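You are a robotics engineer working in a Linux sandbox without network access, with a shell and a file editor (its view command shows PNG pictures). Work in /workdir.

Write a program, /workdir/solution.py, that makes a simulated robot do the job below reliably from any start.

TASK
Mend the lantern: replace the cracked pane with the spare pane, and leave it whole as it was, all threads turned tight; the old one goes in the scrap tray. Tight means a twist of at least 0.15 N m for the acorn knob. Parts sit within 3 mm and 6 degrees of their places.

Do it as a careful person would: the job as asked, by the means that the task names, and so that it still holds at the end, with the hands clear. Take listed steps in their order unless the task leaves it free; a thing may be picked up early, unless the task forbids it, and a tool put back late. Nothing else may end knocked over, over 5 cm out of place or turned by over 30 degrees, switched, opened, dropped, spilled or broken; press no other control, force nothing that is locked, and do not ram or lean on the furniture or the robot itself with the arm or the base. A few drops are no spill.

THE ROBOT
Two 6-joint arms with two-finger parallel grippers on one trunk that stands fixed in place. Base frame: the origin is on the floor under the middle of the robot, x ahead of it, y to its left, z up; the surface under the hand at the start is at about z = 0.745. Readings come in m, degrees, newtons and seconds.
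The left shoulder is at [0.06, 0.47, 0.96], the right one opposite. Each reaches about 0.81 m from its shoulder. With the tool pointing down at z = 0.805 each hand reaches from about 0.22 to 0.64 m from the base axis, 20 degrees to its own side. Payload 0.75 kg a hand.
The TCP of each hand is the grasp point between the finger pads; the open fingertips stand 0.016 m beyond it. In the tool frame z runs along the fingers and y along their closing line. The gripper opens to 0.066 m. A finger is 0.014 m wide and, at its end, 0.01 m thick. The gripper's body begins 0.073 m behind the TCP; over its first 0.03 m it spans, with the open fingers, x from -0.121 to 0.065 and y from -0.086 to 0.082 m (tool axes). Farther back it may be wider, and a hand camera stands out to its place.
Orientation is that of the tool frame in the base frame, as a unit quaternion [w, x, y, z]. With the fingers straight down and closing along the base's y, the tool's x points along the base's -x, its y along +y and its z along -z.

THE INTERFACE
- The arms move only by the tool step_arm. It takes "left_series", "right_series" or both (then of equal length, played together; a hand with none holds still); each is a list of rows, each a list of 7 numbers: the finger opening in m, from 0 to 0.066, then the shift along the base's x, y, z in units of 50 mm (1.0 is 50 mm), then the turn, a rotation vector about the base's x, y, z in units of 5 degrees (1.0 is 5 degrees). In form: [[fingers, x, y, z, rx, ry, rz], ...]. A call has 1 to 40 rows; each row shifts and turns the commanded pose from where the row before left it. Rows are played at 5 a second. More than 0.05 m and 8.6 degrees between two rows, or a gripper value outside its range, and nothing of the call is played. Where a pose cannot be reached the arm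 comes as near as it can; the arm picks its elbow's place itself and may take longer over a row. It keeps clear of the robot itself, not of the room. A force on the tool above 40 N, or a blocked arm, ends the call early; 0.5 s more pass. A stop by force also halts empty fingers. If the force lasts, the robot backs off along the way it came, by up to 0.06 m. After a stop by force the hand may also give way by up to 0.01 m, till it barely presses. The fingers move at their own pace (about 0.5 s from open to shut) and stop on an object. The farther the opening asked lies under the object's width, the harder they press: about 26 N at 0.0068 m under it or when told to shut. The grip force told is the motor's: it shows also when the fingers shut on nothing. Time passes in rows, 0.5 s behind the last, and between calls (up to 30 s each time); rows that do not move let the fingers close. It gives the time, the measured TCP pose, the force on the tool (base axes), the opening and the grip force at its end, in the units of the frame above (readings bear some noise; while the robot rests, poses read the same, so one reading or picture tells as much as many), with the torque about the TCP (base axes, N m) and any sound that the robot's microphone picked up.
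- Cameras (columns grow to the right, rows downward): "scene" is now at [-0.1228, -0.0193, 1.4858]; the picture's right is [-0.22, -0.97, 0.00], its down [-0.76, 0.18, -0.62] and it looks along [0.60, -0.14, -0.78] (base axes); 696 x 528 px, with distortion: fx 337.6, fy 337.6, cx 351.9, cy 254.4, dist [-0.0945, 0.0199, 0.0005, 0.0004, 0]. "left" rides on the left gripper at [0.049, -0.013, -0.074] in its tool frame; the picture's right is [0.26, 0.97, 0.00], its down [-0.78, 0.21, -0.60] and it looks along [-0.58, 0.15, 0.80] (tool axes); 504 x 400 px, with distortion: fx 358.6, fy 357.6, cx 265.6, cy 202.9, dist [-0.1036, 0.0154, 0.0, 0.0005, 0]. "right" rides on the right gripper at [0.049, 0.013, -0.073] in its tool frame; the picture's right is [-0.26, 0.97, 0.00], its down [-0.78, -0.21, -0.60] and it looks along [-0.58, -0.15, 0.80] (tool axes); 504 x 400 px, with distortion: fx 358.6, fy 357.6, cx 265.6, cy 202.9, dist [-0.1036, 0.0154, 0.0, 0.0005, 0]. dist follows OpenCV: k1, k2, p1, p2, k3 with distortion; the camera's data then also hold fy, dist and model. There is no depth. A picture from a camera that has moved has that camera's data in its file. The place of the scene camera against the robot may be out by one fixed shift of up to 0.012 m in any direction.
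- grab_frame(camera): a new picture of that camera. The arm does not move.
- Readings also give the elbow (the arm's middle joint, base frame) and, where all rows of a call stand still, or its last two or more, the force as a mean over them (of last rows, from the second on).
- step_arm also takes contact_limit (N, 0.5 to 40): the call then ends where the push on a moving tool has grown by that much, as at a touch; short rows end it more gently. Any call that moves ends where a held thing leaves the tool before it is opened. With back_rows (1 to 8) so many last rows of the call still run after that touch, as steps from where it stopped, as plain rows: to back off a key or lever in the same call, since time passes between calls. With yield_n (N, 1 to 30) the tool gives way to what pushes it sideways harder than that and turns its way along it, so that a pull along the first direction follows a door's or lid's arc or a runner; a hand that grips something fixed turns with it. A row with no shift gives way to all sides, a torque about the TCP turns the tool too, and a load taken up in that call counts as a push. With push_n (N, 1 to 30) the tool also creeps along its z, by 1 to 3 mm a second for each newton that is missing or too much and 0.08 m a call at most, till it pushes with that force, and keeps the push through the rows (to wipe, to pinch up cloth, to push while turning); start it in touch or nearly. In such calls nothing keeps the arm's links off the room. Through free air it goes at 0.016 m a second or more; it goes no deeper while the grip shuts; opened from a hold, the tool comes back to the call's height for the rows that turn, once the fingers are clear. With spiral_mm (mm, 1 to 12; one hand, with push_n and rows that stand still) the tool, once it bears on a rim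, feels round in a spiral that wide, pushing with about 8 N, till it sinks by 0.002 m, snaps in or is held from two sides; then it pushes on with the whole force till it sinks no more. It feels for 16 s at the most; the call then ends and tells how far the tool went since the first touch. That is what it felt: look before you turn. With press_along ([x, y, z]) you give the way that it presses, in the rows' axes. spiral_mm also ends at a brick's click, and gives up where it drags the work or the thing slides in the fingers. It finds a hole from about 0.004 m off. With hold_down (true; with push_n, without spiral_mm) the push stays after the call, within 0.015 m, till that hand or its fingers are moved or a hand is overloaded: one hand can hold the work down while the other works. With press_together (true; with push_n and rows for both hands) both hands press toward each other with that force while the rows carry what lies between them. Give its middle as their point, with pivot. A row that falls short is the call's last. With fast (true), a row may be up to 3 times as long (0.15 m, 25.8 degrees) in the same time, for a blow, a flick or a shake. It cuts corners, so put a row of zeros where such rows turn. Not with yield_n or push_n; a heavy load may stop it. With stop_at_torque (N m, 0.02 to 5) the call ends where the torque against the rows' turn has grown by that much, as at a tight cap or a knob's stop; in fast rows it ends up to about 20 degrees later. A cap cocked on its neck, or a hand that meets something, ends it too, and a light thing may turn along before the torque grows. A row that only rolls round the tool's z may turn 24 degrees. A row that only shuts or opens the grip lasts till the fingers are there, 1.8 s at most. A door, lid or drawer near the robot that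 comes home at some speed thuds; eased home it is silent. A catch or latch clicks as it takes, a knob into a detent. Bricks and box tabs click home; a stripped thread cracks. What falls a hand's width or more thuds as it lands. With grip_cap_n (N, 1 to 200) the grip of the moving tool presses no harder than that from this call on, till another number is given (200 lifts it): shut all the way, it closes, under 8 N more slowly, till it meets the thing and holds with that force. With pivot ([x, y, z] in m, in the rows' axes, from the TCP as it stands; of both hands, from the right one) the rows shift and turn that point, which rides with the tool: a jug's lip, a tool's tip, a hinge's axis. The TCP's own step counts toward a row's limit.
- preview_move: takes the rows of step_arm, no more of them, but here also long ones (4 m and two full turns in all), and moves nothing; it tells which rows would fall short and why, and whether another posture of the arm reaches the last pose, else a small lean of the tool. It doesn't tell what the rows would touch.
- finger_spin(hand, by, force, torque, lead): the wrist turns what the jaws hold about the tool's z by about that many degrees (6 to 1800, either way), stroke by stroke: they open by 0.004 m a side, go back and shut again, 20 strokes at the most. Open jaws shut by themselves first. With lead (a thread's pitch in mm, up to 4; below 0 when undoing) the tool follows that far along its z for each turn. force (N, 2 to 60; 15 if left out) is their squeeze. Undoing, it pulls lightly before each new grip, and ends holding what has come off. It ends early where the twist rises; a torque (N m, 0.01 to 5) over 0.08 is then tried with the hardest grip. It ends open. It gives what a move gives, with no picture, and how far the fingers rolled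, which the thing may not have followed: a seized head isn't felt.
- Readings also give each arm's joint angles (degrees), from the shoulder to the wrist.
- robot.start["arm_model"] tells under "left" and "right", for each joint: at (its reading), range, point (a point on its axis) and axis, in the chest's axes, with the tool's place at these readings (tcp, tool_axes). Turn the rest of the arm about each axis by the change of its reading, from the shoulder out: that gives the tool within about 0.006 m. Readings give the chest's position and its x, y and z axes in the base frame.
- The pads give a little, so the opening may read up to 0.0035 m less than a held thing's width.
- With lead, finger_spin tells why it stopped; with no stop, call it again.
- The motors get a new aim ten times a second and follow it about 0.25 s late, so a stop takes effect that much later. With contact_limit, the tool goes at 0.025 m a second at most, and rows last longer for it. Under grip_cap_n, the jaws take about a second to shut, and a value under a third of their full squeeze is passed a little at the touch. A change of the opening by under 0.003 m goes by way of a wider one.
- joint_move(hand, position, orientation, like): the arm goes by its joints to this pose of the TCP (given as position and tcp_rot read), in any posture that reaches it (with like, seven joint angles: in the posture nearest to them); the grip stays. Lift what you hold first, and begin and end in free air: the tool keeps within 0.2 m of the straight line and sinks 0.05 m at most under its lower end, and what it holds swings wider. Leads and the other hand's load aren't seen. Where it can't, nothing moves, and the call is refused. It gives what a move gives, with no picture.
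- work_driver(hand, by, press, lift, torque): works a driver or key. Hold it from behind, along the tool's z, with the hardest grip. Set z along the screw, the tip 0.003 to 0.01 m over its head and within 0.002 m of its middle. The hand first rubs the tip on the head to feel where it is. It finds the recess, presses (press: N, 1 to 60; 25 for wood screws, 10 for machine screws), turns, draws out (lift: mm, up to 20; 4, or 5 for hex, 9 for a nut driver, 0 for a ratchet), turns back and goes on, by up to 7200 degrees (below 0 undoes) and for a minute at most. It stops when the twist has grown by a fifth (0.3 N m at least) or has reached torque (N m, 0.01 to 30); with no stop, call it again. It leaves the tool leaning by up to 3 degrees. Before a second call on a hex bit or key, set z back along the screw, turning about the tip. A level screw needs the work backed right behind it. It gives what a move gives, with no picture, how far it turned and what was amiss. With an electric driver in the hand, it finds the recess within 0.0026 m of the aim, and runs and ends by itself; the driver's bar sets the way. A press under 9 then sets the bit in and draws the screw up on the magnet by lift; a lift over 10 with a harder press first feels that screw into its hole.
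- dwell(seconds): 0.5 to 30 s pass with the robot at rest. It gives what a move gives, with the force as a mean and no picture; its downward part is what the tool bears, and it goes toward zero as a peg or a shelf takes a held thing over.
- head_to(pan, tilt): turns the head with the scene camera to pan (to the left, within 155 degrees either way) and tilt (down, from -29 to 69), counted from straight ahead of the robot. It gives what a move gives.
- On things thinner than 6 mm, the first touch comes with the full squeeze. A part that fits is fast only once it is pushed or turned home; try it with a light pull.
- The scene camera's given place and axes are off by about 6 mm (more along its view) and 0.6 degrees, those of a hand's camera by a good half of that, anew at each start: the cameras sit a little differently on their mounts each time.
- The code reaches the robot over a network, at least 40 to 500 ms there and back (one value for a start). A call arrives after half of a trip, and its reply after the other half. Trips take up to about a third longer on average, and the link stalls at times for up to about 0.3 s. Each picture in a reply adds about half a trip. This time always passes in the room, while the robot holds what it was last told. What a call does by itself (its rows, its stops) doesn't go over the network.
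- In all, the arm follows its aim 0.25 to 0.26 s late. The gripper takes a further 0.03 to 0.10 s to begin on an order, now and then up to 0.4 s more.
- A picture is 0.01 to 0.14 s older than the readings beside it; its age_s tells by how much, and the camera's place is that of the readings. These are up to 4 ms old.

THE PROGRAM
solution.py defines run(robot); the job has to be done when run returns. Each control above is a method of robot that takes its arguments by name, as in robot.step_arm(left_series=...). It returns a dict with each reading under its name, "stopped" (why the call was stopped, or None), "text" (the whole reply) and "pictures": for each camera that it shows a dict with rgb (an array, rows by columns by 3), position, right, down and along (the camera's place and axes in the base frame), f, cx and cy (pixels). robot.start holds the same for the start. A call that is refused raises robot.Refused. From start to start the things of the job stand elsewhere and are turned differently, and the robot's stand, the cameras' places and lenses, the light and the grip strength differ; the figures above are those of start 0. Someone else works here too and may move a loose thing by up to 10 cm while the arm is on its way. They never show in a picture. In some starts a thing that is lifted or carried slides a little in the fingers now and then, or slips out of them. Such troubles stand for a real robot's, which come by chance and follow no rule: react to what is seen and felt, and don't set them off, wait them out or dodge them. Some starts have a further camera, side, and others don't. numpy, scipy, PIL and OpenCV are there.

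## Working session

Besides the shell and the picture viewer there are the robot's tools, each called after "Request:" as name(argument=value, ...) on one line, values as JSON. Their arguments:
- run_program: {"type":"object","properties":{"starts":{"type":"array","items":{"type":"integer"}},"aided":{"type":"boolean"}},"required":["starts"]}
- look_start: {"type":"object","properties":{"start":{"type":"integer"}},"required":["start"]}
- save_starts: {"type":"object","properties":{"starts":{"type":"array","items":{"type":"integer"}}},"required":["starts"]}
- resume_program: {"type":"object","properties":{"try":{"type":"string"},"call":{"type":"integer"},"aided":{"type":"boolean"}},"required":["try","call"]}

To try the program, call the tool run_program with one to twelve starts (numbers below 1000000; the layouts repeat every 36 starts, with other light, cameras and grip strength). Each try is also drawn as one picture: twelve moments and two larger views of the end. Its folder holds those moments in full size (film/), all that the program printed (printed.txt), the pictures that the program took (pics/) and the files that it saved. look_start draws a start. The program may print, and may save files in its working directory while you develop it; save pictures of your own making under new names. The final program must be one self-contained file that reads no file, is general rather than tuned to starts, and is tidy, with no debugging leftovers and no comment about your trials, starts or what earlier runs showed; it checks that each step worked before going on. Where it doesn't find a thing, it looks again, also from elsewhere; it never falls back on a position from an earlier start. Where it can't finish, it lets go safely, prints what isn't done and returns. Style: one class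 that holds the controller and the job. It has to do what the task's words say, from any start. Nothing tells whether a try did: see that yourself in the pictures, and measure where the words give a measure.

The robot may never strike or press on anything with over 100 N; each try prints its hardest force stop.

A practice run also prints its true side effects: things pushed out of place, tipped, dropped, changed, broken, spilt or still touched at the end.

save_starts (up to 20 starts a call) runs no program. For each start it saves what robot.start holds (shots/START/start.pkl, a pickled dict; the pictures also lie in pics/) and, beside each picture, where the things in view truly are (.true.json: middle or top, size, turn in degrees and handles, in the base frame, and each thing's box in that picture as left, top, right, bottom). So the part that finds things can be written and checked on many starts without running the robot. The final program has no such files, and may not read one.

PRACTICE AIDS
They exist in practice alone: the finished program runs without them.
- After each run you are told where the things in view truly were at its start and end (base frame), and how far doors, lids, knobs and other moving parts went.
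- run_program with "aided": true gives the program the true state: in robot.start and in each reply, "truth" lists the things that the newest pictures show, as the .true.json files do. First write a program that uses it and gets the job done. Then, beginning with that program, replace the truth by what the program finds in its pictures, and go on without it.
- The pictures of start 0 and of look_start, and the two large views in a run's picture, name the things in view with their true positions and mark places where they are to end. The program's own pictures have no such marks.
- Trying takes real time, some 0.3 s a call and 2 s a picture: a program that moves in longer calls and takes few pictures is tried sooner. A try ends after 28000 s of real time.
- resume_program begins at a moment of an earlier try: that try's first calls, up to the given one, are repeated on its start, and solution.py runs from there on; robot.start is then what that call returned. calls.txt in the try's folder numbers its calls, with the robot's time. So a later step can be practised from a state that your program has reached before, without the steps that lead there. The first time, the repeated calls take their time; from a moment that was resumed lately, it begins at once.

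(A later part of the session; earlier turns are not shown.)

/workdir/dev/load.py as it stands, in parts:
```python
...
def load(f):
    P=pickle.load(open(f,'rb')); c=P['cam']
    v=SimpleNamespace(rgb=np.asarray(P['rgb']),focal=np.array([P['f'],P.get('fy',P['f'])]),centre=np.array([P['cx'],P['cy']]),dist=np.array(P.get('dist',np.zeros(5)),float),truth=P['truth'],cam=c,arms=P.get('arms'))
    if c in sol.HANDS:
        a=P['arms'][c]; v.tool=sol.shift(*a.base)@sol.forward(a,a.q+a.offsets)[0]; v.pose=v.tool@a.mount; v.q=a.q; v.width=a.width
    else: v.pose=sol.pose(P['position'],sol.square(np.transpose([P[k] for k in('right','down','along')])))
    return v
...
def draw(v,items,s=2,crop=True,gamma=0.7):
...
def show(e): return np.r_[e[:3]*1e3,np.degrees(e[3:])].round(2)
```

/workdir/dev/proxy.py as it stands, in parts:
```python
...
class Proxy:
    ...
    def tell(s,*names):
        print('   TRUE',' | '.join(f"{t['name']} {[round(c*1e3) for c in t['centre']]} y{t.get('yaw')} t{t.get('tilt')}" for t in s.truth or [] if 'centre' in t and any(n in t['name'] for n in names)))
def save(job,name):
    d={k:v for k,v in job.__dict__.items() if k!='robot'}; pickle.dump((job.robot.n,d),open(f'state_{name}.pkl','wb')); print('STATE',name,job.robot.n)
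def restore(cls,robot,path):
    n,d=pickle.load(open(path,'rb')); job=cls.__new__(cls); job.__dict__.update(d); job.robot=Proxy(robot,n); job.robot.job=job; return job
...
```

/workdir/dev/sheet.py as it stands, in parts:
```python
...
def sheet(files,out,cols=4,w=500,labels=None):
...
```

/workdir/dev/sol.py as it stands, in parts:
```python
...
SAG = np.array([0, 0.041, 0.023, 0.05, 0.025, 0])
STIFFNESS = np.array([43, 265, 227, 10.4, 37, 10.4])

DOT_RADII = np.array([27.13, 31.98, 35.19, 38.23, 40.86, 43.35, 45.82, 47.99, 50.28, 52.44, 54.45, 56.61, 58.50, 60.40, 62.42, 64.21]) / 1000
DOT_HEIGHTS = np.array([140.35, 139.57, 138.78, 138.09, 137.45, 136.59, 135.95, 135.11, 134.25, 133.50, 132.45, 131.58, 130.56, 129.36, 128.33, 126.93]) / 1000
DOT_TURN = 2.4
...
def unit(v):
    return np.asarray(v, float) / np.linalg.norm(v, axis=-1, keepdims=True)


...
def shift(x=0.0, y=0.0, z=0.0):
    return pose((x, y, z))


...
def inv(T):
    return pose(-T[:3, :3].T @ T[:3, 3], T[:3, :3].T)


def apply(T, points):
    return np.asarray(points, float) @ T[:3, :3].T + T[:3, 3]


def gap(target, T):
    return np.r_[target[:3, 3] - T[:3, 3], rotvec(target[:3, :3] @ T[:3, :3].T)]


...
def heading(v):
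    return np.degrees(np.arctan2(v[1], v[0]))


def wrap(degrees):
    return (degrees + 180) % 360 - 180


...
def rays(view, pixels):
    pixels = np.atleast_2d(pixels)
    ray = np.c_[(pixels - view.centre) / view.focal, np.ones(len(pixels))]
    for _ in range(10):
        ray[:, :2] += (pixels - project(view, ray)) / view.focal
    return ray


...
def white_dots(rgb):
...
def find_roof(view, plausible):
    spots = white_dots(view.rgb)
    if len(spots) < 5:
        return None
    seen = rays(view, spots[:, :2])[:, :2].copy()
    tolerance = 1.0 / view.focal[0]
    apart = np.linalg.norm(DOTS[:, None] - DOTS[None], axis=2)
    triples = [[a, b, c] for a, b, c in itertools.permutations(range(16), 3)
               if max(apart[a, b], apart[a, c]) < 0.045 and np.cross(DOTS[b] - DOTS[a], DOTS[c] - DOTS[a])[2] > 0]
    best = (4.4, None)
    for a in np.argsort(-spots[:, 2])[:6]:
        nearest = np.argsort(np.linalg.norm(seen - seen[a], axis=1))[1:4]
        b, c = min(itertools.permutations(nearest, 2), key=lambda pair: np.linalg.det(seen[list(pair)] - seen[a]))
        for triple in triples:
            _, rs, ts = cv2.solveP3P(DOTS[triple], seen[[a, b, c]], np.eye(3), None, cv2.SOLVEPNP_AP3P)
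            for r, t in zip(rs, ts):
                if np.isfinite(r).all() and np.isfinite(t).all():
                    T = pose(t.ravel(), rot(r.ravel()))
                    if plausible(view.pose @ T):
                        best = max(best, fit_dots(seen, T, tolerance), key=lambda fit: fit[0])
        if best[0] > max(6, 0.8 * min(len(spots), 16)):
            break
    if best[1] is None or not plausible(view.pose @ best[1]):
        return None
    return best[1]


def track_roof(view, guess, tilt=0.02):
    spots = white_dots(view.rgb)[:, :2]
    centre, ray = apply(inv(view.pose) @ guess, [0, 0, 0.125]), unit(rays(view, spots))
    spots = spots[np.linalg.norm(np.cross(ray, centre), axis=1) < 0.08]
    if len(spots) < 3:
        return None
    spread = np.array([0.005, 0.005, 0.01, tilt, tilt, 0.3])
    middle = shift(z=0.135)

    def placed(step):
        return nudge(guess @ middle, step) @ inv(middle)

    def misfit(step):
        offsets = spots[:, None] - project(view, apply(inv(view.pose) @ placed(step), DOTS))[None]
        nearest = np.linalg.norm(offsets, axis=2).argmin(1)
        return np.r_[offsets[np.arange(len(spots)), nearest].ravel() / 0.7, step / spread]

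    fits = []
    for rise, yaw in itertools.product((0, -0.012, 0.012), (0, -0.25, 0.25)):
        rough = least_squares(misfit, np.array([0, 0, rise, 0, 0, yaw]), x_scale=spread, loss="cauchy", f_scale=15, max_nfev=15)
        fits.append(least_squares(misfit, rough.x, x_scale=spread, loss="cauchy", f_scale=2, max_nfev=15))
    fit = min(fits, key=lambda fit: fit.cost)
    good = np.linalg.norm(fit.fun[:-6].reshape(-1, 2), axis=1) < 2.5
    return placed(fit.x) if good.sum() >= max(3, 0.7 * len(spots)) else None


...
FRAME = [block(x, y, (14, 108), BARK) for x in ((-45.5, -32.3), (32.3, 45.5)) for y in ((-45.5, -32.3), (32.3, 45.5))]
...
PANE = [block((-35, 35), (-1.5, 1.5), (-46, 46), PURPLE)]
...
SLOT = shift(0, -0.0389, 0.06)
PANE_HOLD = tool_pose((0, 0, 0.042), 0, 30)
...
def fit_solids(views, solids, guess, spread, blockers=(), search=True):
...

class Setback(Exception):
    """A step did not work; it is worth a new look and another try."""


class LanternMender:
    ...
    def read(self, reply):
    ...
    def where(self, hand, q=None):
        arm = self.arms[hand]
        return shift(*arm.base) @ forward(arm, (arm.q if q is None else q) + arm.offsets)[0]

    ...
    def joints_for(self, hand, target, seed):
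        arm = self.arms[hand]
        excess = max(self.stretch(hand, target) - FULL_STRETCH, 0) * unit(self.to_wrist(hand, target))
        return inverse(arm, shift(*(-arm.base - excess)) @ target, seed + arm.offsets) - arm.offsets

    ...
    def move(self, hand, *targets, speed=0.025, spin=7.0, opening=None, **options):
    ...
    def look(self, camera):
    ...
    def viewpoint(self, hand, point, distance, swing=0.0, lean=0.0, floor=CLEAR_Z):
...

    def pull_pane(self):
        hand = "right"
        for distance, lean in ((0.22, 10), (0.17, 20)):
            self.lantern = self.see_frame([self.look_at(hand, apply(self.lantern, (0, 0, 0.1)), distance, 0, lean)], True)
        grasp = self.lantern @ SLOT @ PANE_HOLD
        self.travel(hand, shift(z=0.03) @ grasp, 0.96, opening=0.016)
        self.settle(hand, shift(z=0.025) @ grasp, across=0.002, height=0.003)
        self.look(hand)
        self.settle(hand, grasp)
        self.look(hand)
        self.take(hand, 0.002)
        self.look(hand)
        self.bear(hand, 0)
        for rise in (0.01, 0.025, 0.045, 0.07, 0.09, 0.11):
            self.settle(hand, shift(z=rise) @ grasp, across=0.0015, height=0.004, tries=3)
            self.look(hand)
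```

View /workdir/dev/a.png

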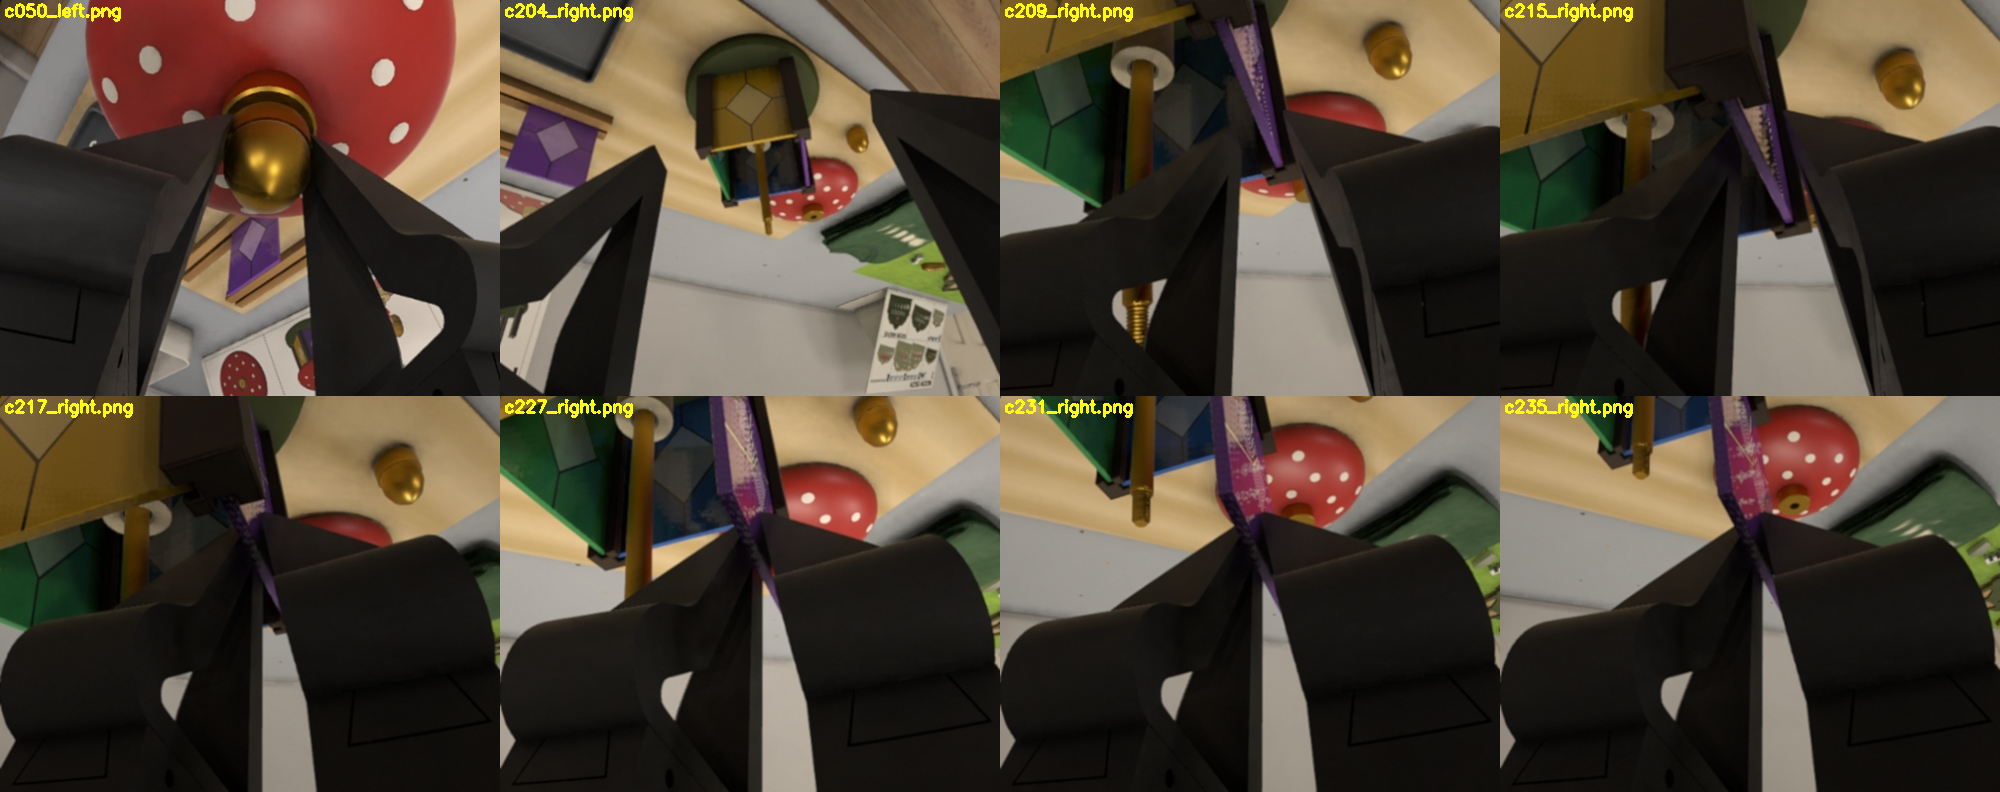

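```bash
cd /workdir/dev; python3 - <<'E'
s=open('sol.py').read()
s=s.replace('''STIFFNESS = np.array([43, 265, 227, 10.4, 37, 10.4])
''','''STIFFNESS = np.array([43, 265, 227, 10.4, 37, 10.4])
HAND_BALLS = np.array([[0, -0.06, -0.095, 0.028], [0, 0.06, -0.095, 0.028], [0, 0, -0.1, 0.035], [0, 0, -0.16, 0.04], [-0.05, 0, -0.11, 0.025],
                       [-0.095, 0, -0.12, 0.03], [0.049, 0, -0.085, 0.02], [0, -0.035, -0.045, 0.022], [0, 0.035, -0.045, 0.022]])
''')
s=s.replace('''class Setback''','''def hand_gap(a, b):
    between = np.linalg.norm(apply(a, HAND_BALLS[:, :3])[:, None] - apply(b, HAND_BALLS[:, :3]), axis=2)
    return (between - HAND_BALLS[:, 3] - HAND_BALLS[:, 3:]).min()


class Setback''')
s=s.replace('''    def pull_pane(self):''','''    def watch_point(self, swing, lean):
        for distance in np.arange(0.19, 0.4, 0.01):
            T = self.viewpoint("left", apply(self.lantern @ SLOT, (0, 0, 0.05)), distance, swing, lean, 0.9)
            if hand_gap(T, self.lantern @ SLOT @ shift(z=0.1) @ PANE_HOLD) > 0.03:
                break
        return T

    def pull_pane(self):''')
open('sol.py','w').write(s)
E
cat > t15.py <<'E'
from sol import *; from load import *
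n,d=pickle.load(open('/workdir/runs/021_start0/state_pulled.pkl','rb')); j=LanternMender.__new__(LanternMender); j.__dict__.update(d)
P=apply(j.lantern@SLOT,(0,0,0.048))
for lean in(15,25,35,45):
  for sw in(-50,-30,-10,10,30,50):
    T=j.watch_point(sw,lean); c=(T@j.arms['left'].mount)[:3,3]-P
    print(lean,sw,'D %.2f head %.0f el %.0f'%(np.linalg.norm(c),wrap(heading(c)-heading(-j.lantern[:,1])),np.degrees(np.arcsin(c[2]/np.linalg.norm(c)))),T[:3,3].round(3),np.degrees(j.joints_for('left',T,j.arms['left'].q)).round())
v=load('/workdir/runs/021_start0/c050_left.pkl'); print(white_dots(v.rgb))
E
python3 t15.py
```

```text
15 -50 D 0.32 head -50 el 47 [0.39  0.222 1.031] [ 31.   7.  88.  13.  80. -67.]
15 -30 D 0.31 head -30 el 47 [0.342 0.207 1.024] [ 38.  -2. 100.   9.  71. -40.]
15 -10 D 0.30 head -10 el 47 [0.304 0.177 1.016] [ 49.  -5. 105.   2.  66.  -7.]
15 10 D 0.30 head 10 el 47 [0.274 0.142 1.016] [ 60.  -2. 102.  -7.  66.  26.]
15 30 D 0.32 head 30 el 47 [0.245 0.1   1.031] [ 69.   4.  92. -13.  75.  56.]
15 50 D 0.34 head 50 el 47 [0.231 0.047 1.046] [ 74.  16.  72. -16.  88.  79.]
25 -50 D 0.28 head -52 el 37 [0.394 0.217 0.979] [ 26.   8.  99.  25.  68. -78.]
25 -30 D 0.27 head -32 el 37 [0.348 0.202 0.973] [ 34.  -2. 112.  21.  54. -52.]
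25 -10 D 0.26 head -12 el 37 [0.312 0.174 0.967] [ 47.  -6. 118.   7.  44. -13.]
25 10 D 0.27 head 8 el 37 [0.276 0.145 0.973] [ 61.  -5. 116. -13.  46.  32.]
25 30 D 0.28 head 28 el 37 [0.251 0.104 0.979] [ 72.   2. 106. -24.  58.  67.]
25 50 D 0.31 head 48 el 37 [0.226 0.051 0.997] [ 79.  15.  86. -27.  76.  90.]
35 -50 D 0.23 head -53 el 27 [0.395 0.19  0.93 ] [ 26.  14. 104.  39.  59. -91.]
35 -30 D 0.22 head -33 el 28 [0.359 0.176 0.926] [ 33.   4. 119.  40.  40. -71.]
35 -10 D 0.23 head -13 el 27 [0.32  0.167 0.93 ] [ 45.  -4. 128.  21.  24. -28.]
35 10 D 0.25 head 7 el 27 [0.278 0.147 0.94 ] [ 63.  -6. 128. -29.  28.  49.]
35 30 D 0.27 head 27 el 27 [0.243 0.108 0.949] [ 77.   2. 117. -42.  48.  86.]
35 50 D 0.27 head 47 el 27 [0.24  0.056 0.949] [ 81.  17.  96. -40.  67. 102.]
45 -50 D 0.20 head -53 el 17 [0.396 0.175 0.9  ] [  24.   19.  108.   55.   57. -106.]
45 -30 D 0.20 head -33 el 17 [0.361 0.171 0.9  ] [  30.    8.  125.   68.   36. -101.]
45 -10 D 0.20 head -13 el 17 [0.33  0.156 0.9  ] [ 44.   2. 134.  88.  12. -96.]
45 10 D 0.23 head 7 el 18 [0.286 0.144 0.91 ] [ 64.  -2. 136. -81.  17. 102.]
45 30 D 0.25 head 27 el 18 [0.25  0.108 0.915] [ 80.   6. 124. -65.  44. 111.]
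45 50 D 0.25 head 47 el 18 [0.247 0.058 0.915] [ 84.  21. 102. -53.  64. 116.]
[[150.9733  60.011  478.4421]
 [385.8628  72.8302 481.0039]
 [110.2503  90.8371 266.7077]
 [401.924  133.7997 260.1034]
 [237.8027 359.0209   7.6369]
 [244.6542 366.1782   6.5697]
 [231.0468 368.7863   7.8311]
 [254.8711 368.445    7.413 ]
 [254.8626 379.2849   8.3276]
 [230.8326 381.0924   7.1563]
 [308.3729 380.7584   5.3309]
 [236.4513 389.8932   6.4581]
 [261.2071 390.5014   8.3978]
 [253.9413 393.9428   9.2764]
 [192.8167 117.4987 191.2739]
 [344.403  149.0366 117.8098]]
```

```bash
cd /workdir; python3 - <<'E'
s=open('dev/sol.py').read()
s=s.replace('''    spots = white_dots(view.rgb)[:, :2]
    centre, ray = apply(inv(view.pose) @ guess, [0, 0, 0.125]), unit(rays(view, spots))
    spots = spots[np.linalg.norm(np.cross(ray, centre), axis=1) < 0.08]
''','''    spots = white_dots(view.rgb)
    centre = apply(inv(view.pose) @ guess, [0, 0, 0.125])
    on_roof = np.linalg.norm(np.cross(unit(rays(view, spots[:, :2])), centre), axis=1) < 0.08
    spots = spots[on_roof & (spots[:, 2] > (0.002 * view.focal[0] / np.linalg.norm(centre)) ** 2), :2]
''')
open('dev/sol.py','w').write(s)
E
cat > solution.py <<'E'
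import sys; sys.path.insert(0,'/workdir/dev')
import sol
from sol import *
from proxy import *
def run(robot):
    j=restore(LanternMender,robot,'/workdir/runs/021_start0/state_pulled.pkl'); r=j.robot
    for sw in(-50,-20,10,40,10,-20,-50):
        T=j.watch_point(sw,30); j.move('left',T); j.look('left')
    j.look('right'); j.look('scene'); r.tell('frame','cracked'); save(j,'watched')
E
```

```text
(no output)
```

Request:
resume_program(try="runs/021_start0", call=235, aided=true)

```text
start 0: the program ran to its end; ended at 416 s after 16 calls; force stops 1, the hardest at 46 N; side effects: none; picture: runs/022_start0/film.png
truly, at the start (base frame, m): lantern frame middle [0.479, 0.105, 0.838], turned -86.0 degrees; spare pane middle [0.553, -0.094, 0.8], turned -87.0 degrees; toadstool roof middle [0.479, 0.105, 0.887], turned -86.0 degrees; acorn knob middle [0.479, 0.105, 0.928], turned -86.0 degrees; cracked pane middle [0.44, 0.102, 0.814], turned -86.0 degrees; scrap tray top [0.434, -0.165, 0.758], turned -87.0 degrees; scrap tray middle [0.434, -0.165, 0.763], turned -87.0 degrees; lantern project board middle [0.511, 0.019, 0.756], turned -87.0 degrees
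truly, at the end (base frame, m): lantern frame middle [0.523, 0.233, 0.838], turned -129.0 degrees; spare pane middle [0.553, -0.095, 0.8], turned -87.0 degrees; yellow pane middle [0.499, 0.202, 0.814], turned -40.0 degrees; toadstool roof middle [0.522, 0.232, 0.887], turned -131.0 degrees; acorn knob middle [0.391, 0.189, 0.77], turned 75.0 degrees; cracked pane middle [0.493, 0.257, 0.814], turned -129.0 degrees; scrap tray top [0.434, -0.165, 0.758], turned -87.0 degrees; lantern project board middle [0.511, 0.018, 0.756], turned -87.0 degrees; folded green t-shirt middle [0.507, 0.455, 0.776], turned -89.0 degrees; scrap tray middle [0.434, -0.165, 0.763], turned -87.0 degrees; folded green t-shirt middle [0.517, 0.459, 0.755], turned -91.0 degrees
```

```bash
cd /workdir/dev; ./tr; cat > t16.py <<'E'
from sol import *; from load import *; from sheet import sheet; import glob
d='/workdir/runs/022_start0/'
n,S=pickle.load(open(d+'state_watched.pkl','rb')); j=LanternMender.__new__(LanternMender); j.__dict__.update(S)
V=[load(f) for f in sorted(glob.glob(d+'c*left.pkl'))]; L=j.lantern; P0=j.where('right')@inv(PANE_HOLD); ims=[]
print('guess',show(gap(inv(L@SLOT)@P0,np.eye(4))))
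for v in V:
    F,q=fit_solids([v],FRAME,L,[3,3,2,1,1,2],[(PANE,P0)]); v.pose=L@inv(F)@v.pose
    P,q2=fit_solids([v],PANE,P0,[2,2,2,1,2,1.5],[(FRAME,L)])
    print(show(gap(inv(L)@F,np.eye(4))),round(q,2),show(gap(inv(L@SLOT)@P@shift(z=-0.046),shift(z=0.048))),round(q2,2)); ims.append(draw(v,[(FRAME,L),(PANE,P)],3))
for pair in((0,2),(0,3),(1,3),(6,4),(6,3),(0,1,2,3)):
    P,q2=fit_solids([V[i] for i in pair],PANE,P0,[2,2,2,1,2,1.5],[(FRAME,L)]); print(pair,show(gap(inv(L@SLOT)@P@shift(z=-0.046),shift(z=0.048))),round(q2,2))
sheet(ims[:4],'a.png',2,950)
E
python3 t16.py
```

```text
   TRUE lantern frame [523, 233, 838] y-129.0 t0 | cracked pane [493, 257, 814] y-129.0 t0
STATE watched 251
guess [  0.73   0.09 115.56  -0.14   0.47   0.06]
[ 2.6  -4.31  0.    0.68  0.41 -0.43] 0.02 [ 0.35 -0.02 21.57 -0.14  0.47  0.06] 0.0
[ 3.61 -0.66  1.85  0.03  0.59 -0.91] 0.05 [ 2.2  -1.33 21.56 -0.05  1.15 -0.37] 0.05
[ 2.69 -1.64 -0.36  0.23  0.44 -1.12] 0.01 [ 7.68 -0.34 21.   -0.18 -1.81  0.16] 0.14
[ 3.64 -1.07 -0.95  0.07  0.53 -0.43] 0.03 [ 0.35 -0.02 21.57 -0.14  0.47  0.06] 0.0
[ 2.4  -1.22 -0.36  0.08  0.3  -0.3 ] 0.0 [ 7.85 -0.2  21.53 -0.15 -1.37  0.09] 0.11
[ 3.57 -2.86  0.34  0.27  0.13  1.03] 0.07 [-1.51  1.2  21.58 -0.16  0.37  0.41] 0.05
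[-0.38 -0.82 -0.86  0.32  0.16 -0.11] 0.01 [ 0.35 -0.02 21.57 -0.14  0.47  0.06] 0.0
(0, 2) [ 7.68 -0.33 21.   -0.18 -1.81  0.16] 0.07
(0, 3) [ 0.35 -0.02 21.57 -0.14  0.47  0.06] 0.0
(1, 3) [ 1.6  -0.59 21.56 -0.13  0.42 -0.06] 0.02
(6, 4) [ 7.86 -0.2  21.53 -0.15 -1.38  0.09] 0.05
(6, 3) [ 0.35 -0.02 21.57 -0.14  0.47  0.06] 0.0
(0, 1, 2, 3) [ 5.96  0.42 21.26 -0.09 -0.6  -0.32] 0.04
```

View /workdir/dev/a.png

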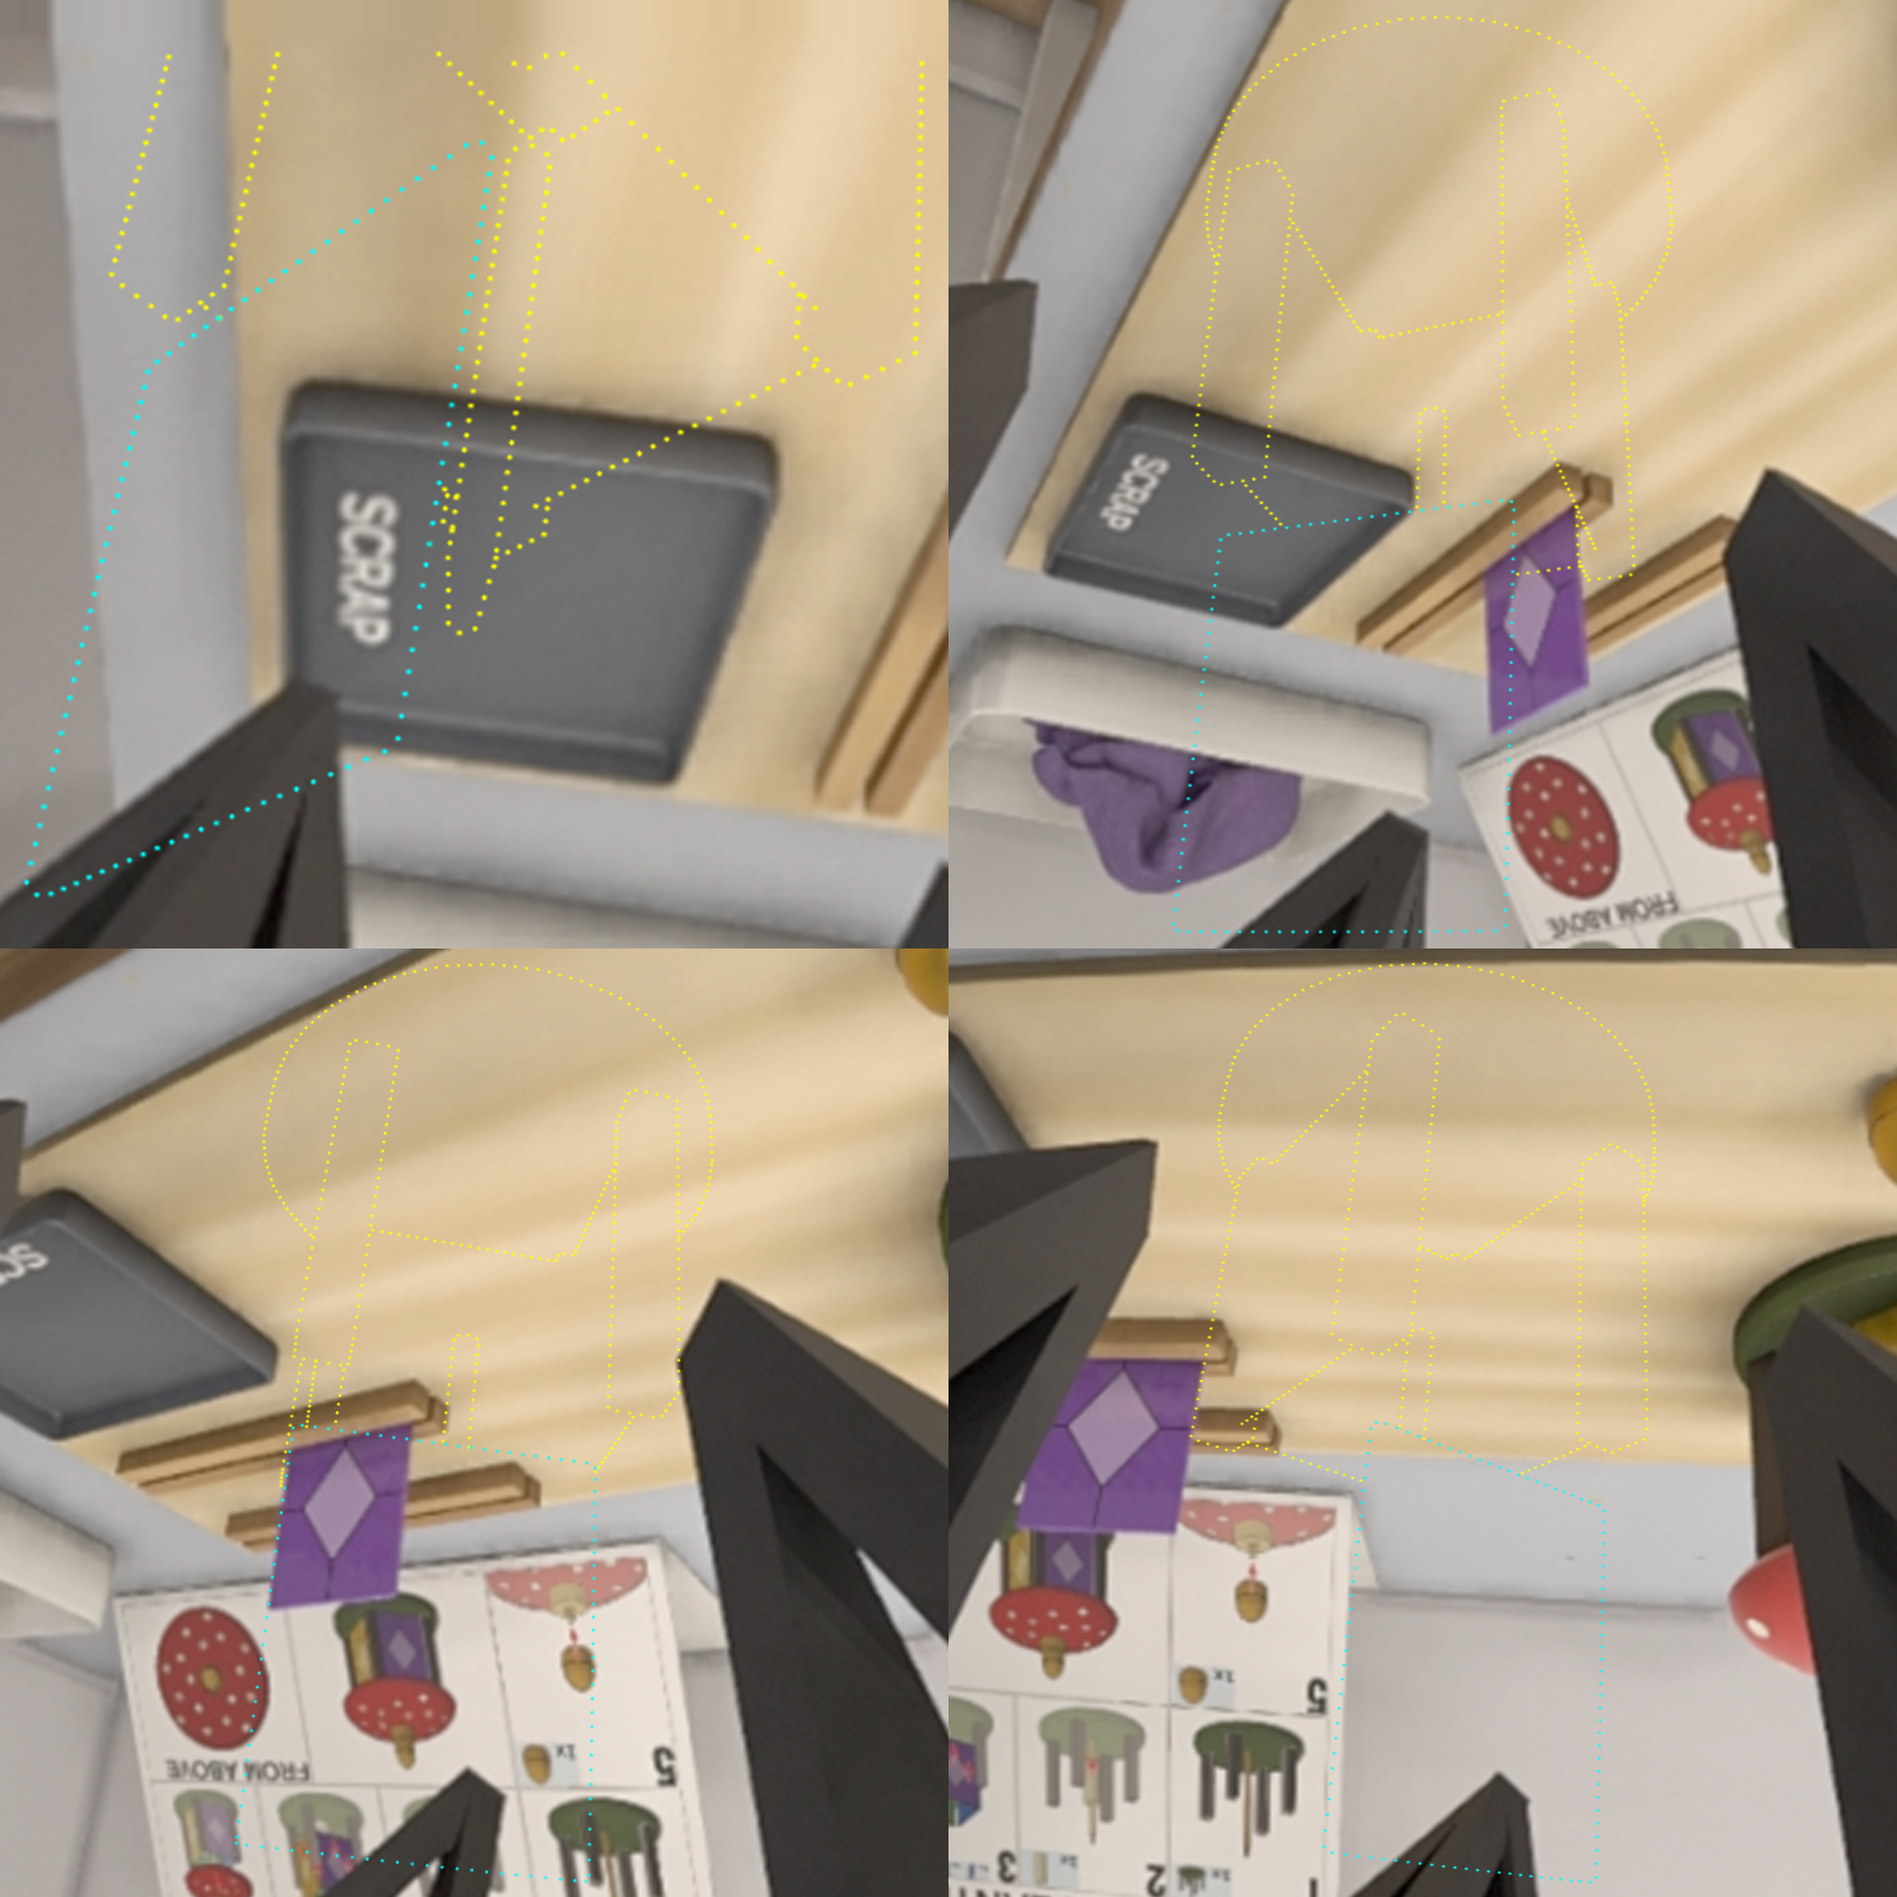

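```bash
cd /workdir/runs/022_start0; ls . film | head -50; cat printed.txt | head; head -c 1500 calls.txt; echo; grep -n -i 'stop' calls.txt | head
```

```text
.:
c237_left.pkl
c237_left.png
c239_left.pkl
c239_left.png
c241_left.pkl
c241_left.png
c243_left.pkl
c243_left.png
c245_left.pkl
c245_left.png
c247_left.pkl
c247_left.png
c249_left.pkl
c249_left.png
c250_right.pkl
c250_right.png
c251_scene.pkl
c251_scene.png
calls.pkl
calls.txt
film
film.png
pics
printed.txt
solution.py
state_watched.pkl
trace.txt

film:
00_0s.png
01_26s.png
02_54s.png
03_73s.png
04_96s.png
05_127s.png
06_158s.png
07_201s.png
08_251s.png
09_295s.png
10_366s.png
11_416s.png
1 1.0 s joint_move
2 1.9 s joint_move
3 4.7 s step_arm
4 7.8 s step_arm
5 7.9 s grab_frame
6 11.1 s step_arm
7 11.3 s grab_frame
8 14.4 s step_arm
9 14.5 s grab_frame
10 17.3 s step_arm
11 17.5 s grab_frame
12 20.2 s step_arm
13 20.3 s grab_frame
14 23.3 s step_arm
15 23.5 s grab_frame
16 26.3 s step_arm
17 26.3 s grab_frame
18 29.6 s step_arm
19 34.0 s step_arm
20 34.1 s grab_frame
21 37.0 s step_arm
22 37.2 s grab_frame
23 40.0 s step_arm
24 40.0 s grab_frame
25 43.0 s step_arm
26 43.2 s grab_frame
27 46.0 s step_arm
28 46.1 s grab_frame
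29 48.6 s step_arm
30 48.8 s grab_frame
31 53.6 s step_arm
32 59.8 s step_arm
33 59.9 s grab_frame
34 62.1 s step_arm
35 62.3 s grab_frame
36 65.3 s step_arm
37 67.5 s step_arm
38 67.7 s grab_frame
39 70.0 s step_arm
40 70.1 s grab_frame
41 73.1 s step_arm
42 79.5 s step_arm
43 79.6 s grab_frame
44 81.6 s step_arm
45 82.7 s step_arm
46 84.0 s step_arm
47 85.2 s step_arm
48 86.2 s step_arm
49 89.2 s step_arm
50 89.3 s grab_frame
51 91.0 s step_arm
52 92.0 s step_arm
53 93.1 s step_arm
54 94.6 s step_arm
55 96.1 s step_arm
56 97.5 s step_arm
57 99.0 s step_arm
58 100.4 s step_arm
59 101.9 s step_arm
60 102.0 s grab_frame
61 106.4 s step_arm
62 109.9 s step_arm
63 110.0 s grab_frame
64 113.2 s step_arm
65 113.4 s grab_frame
66 115.5 s step_arm
67 115.7 s grab_frame
68 119.2 s step_arm
69 123.1 s step_arm
70 123.3 s grab_frame
71 126.5 s step_arm
72 126.6 s grab_frame
73 128.8 s step_arm
74 129.0 s grab_frame
75 133.2 s step_arm
76 138.8 s step
```

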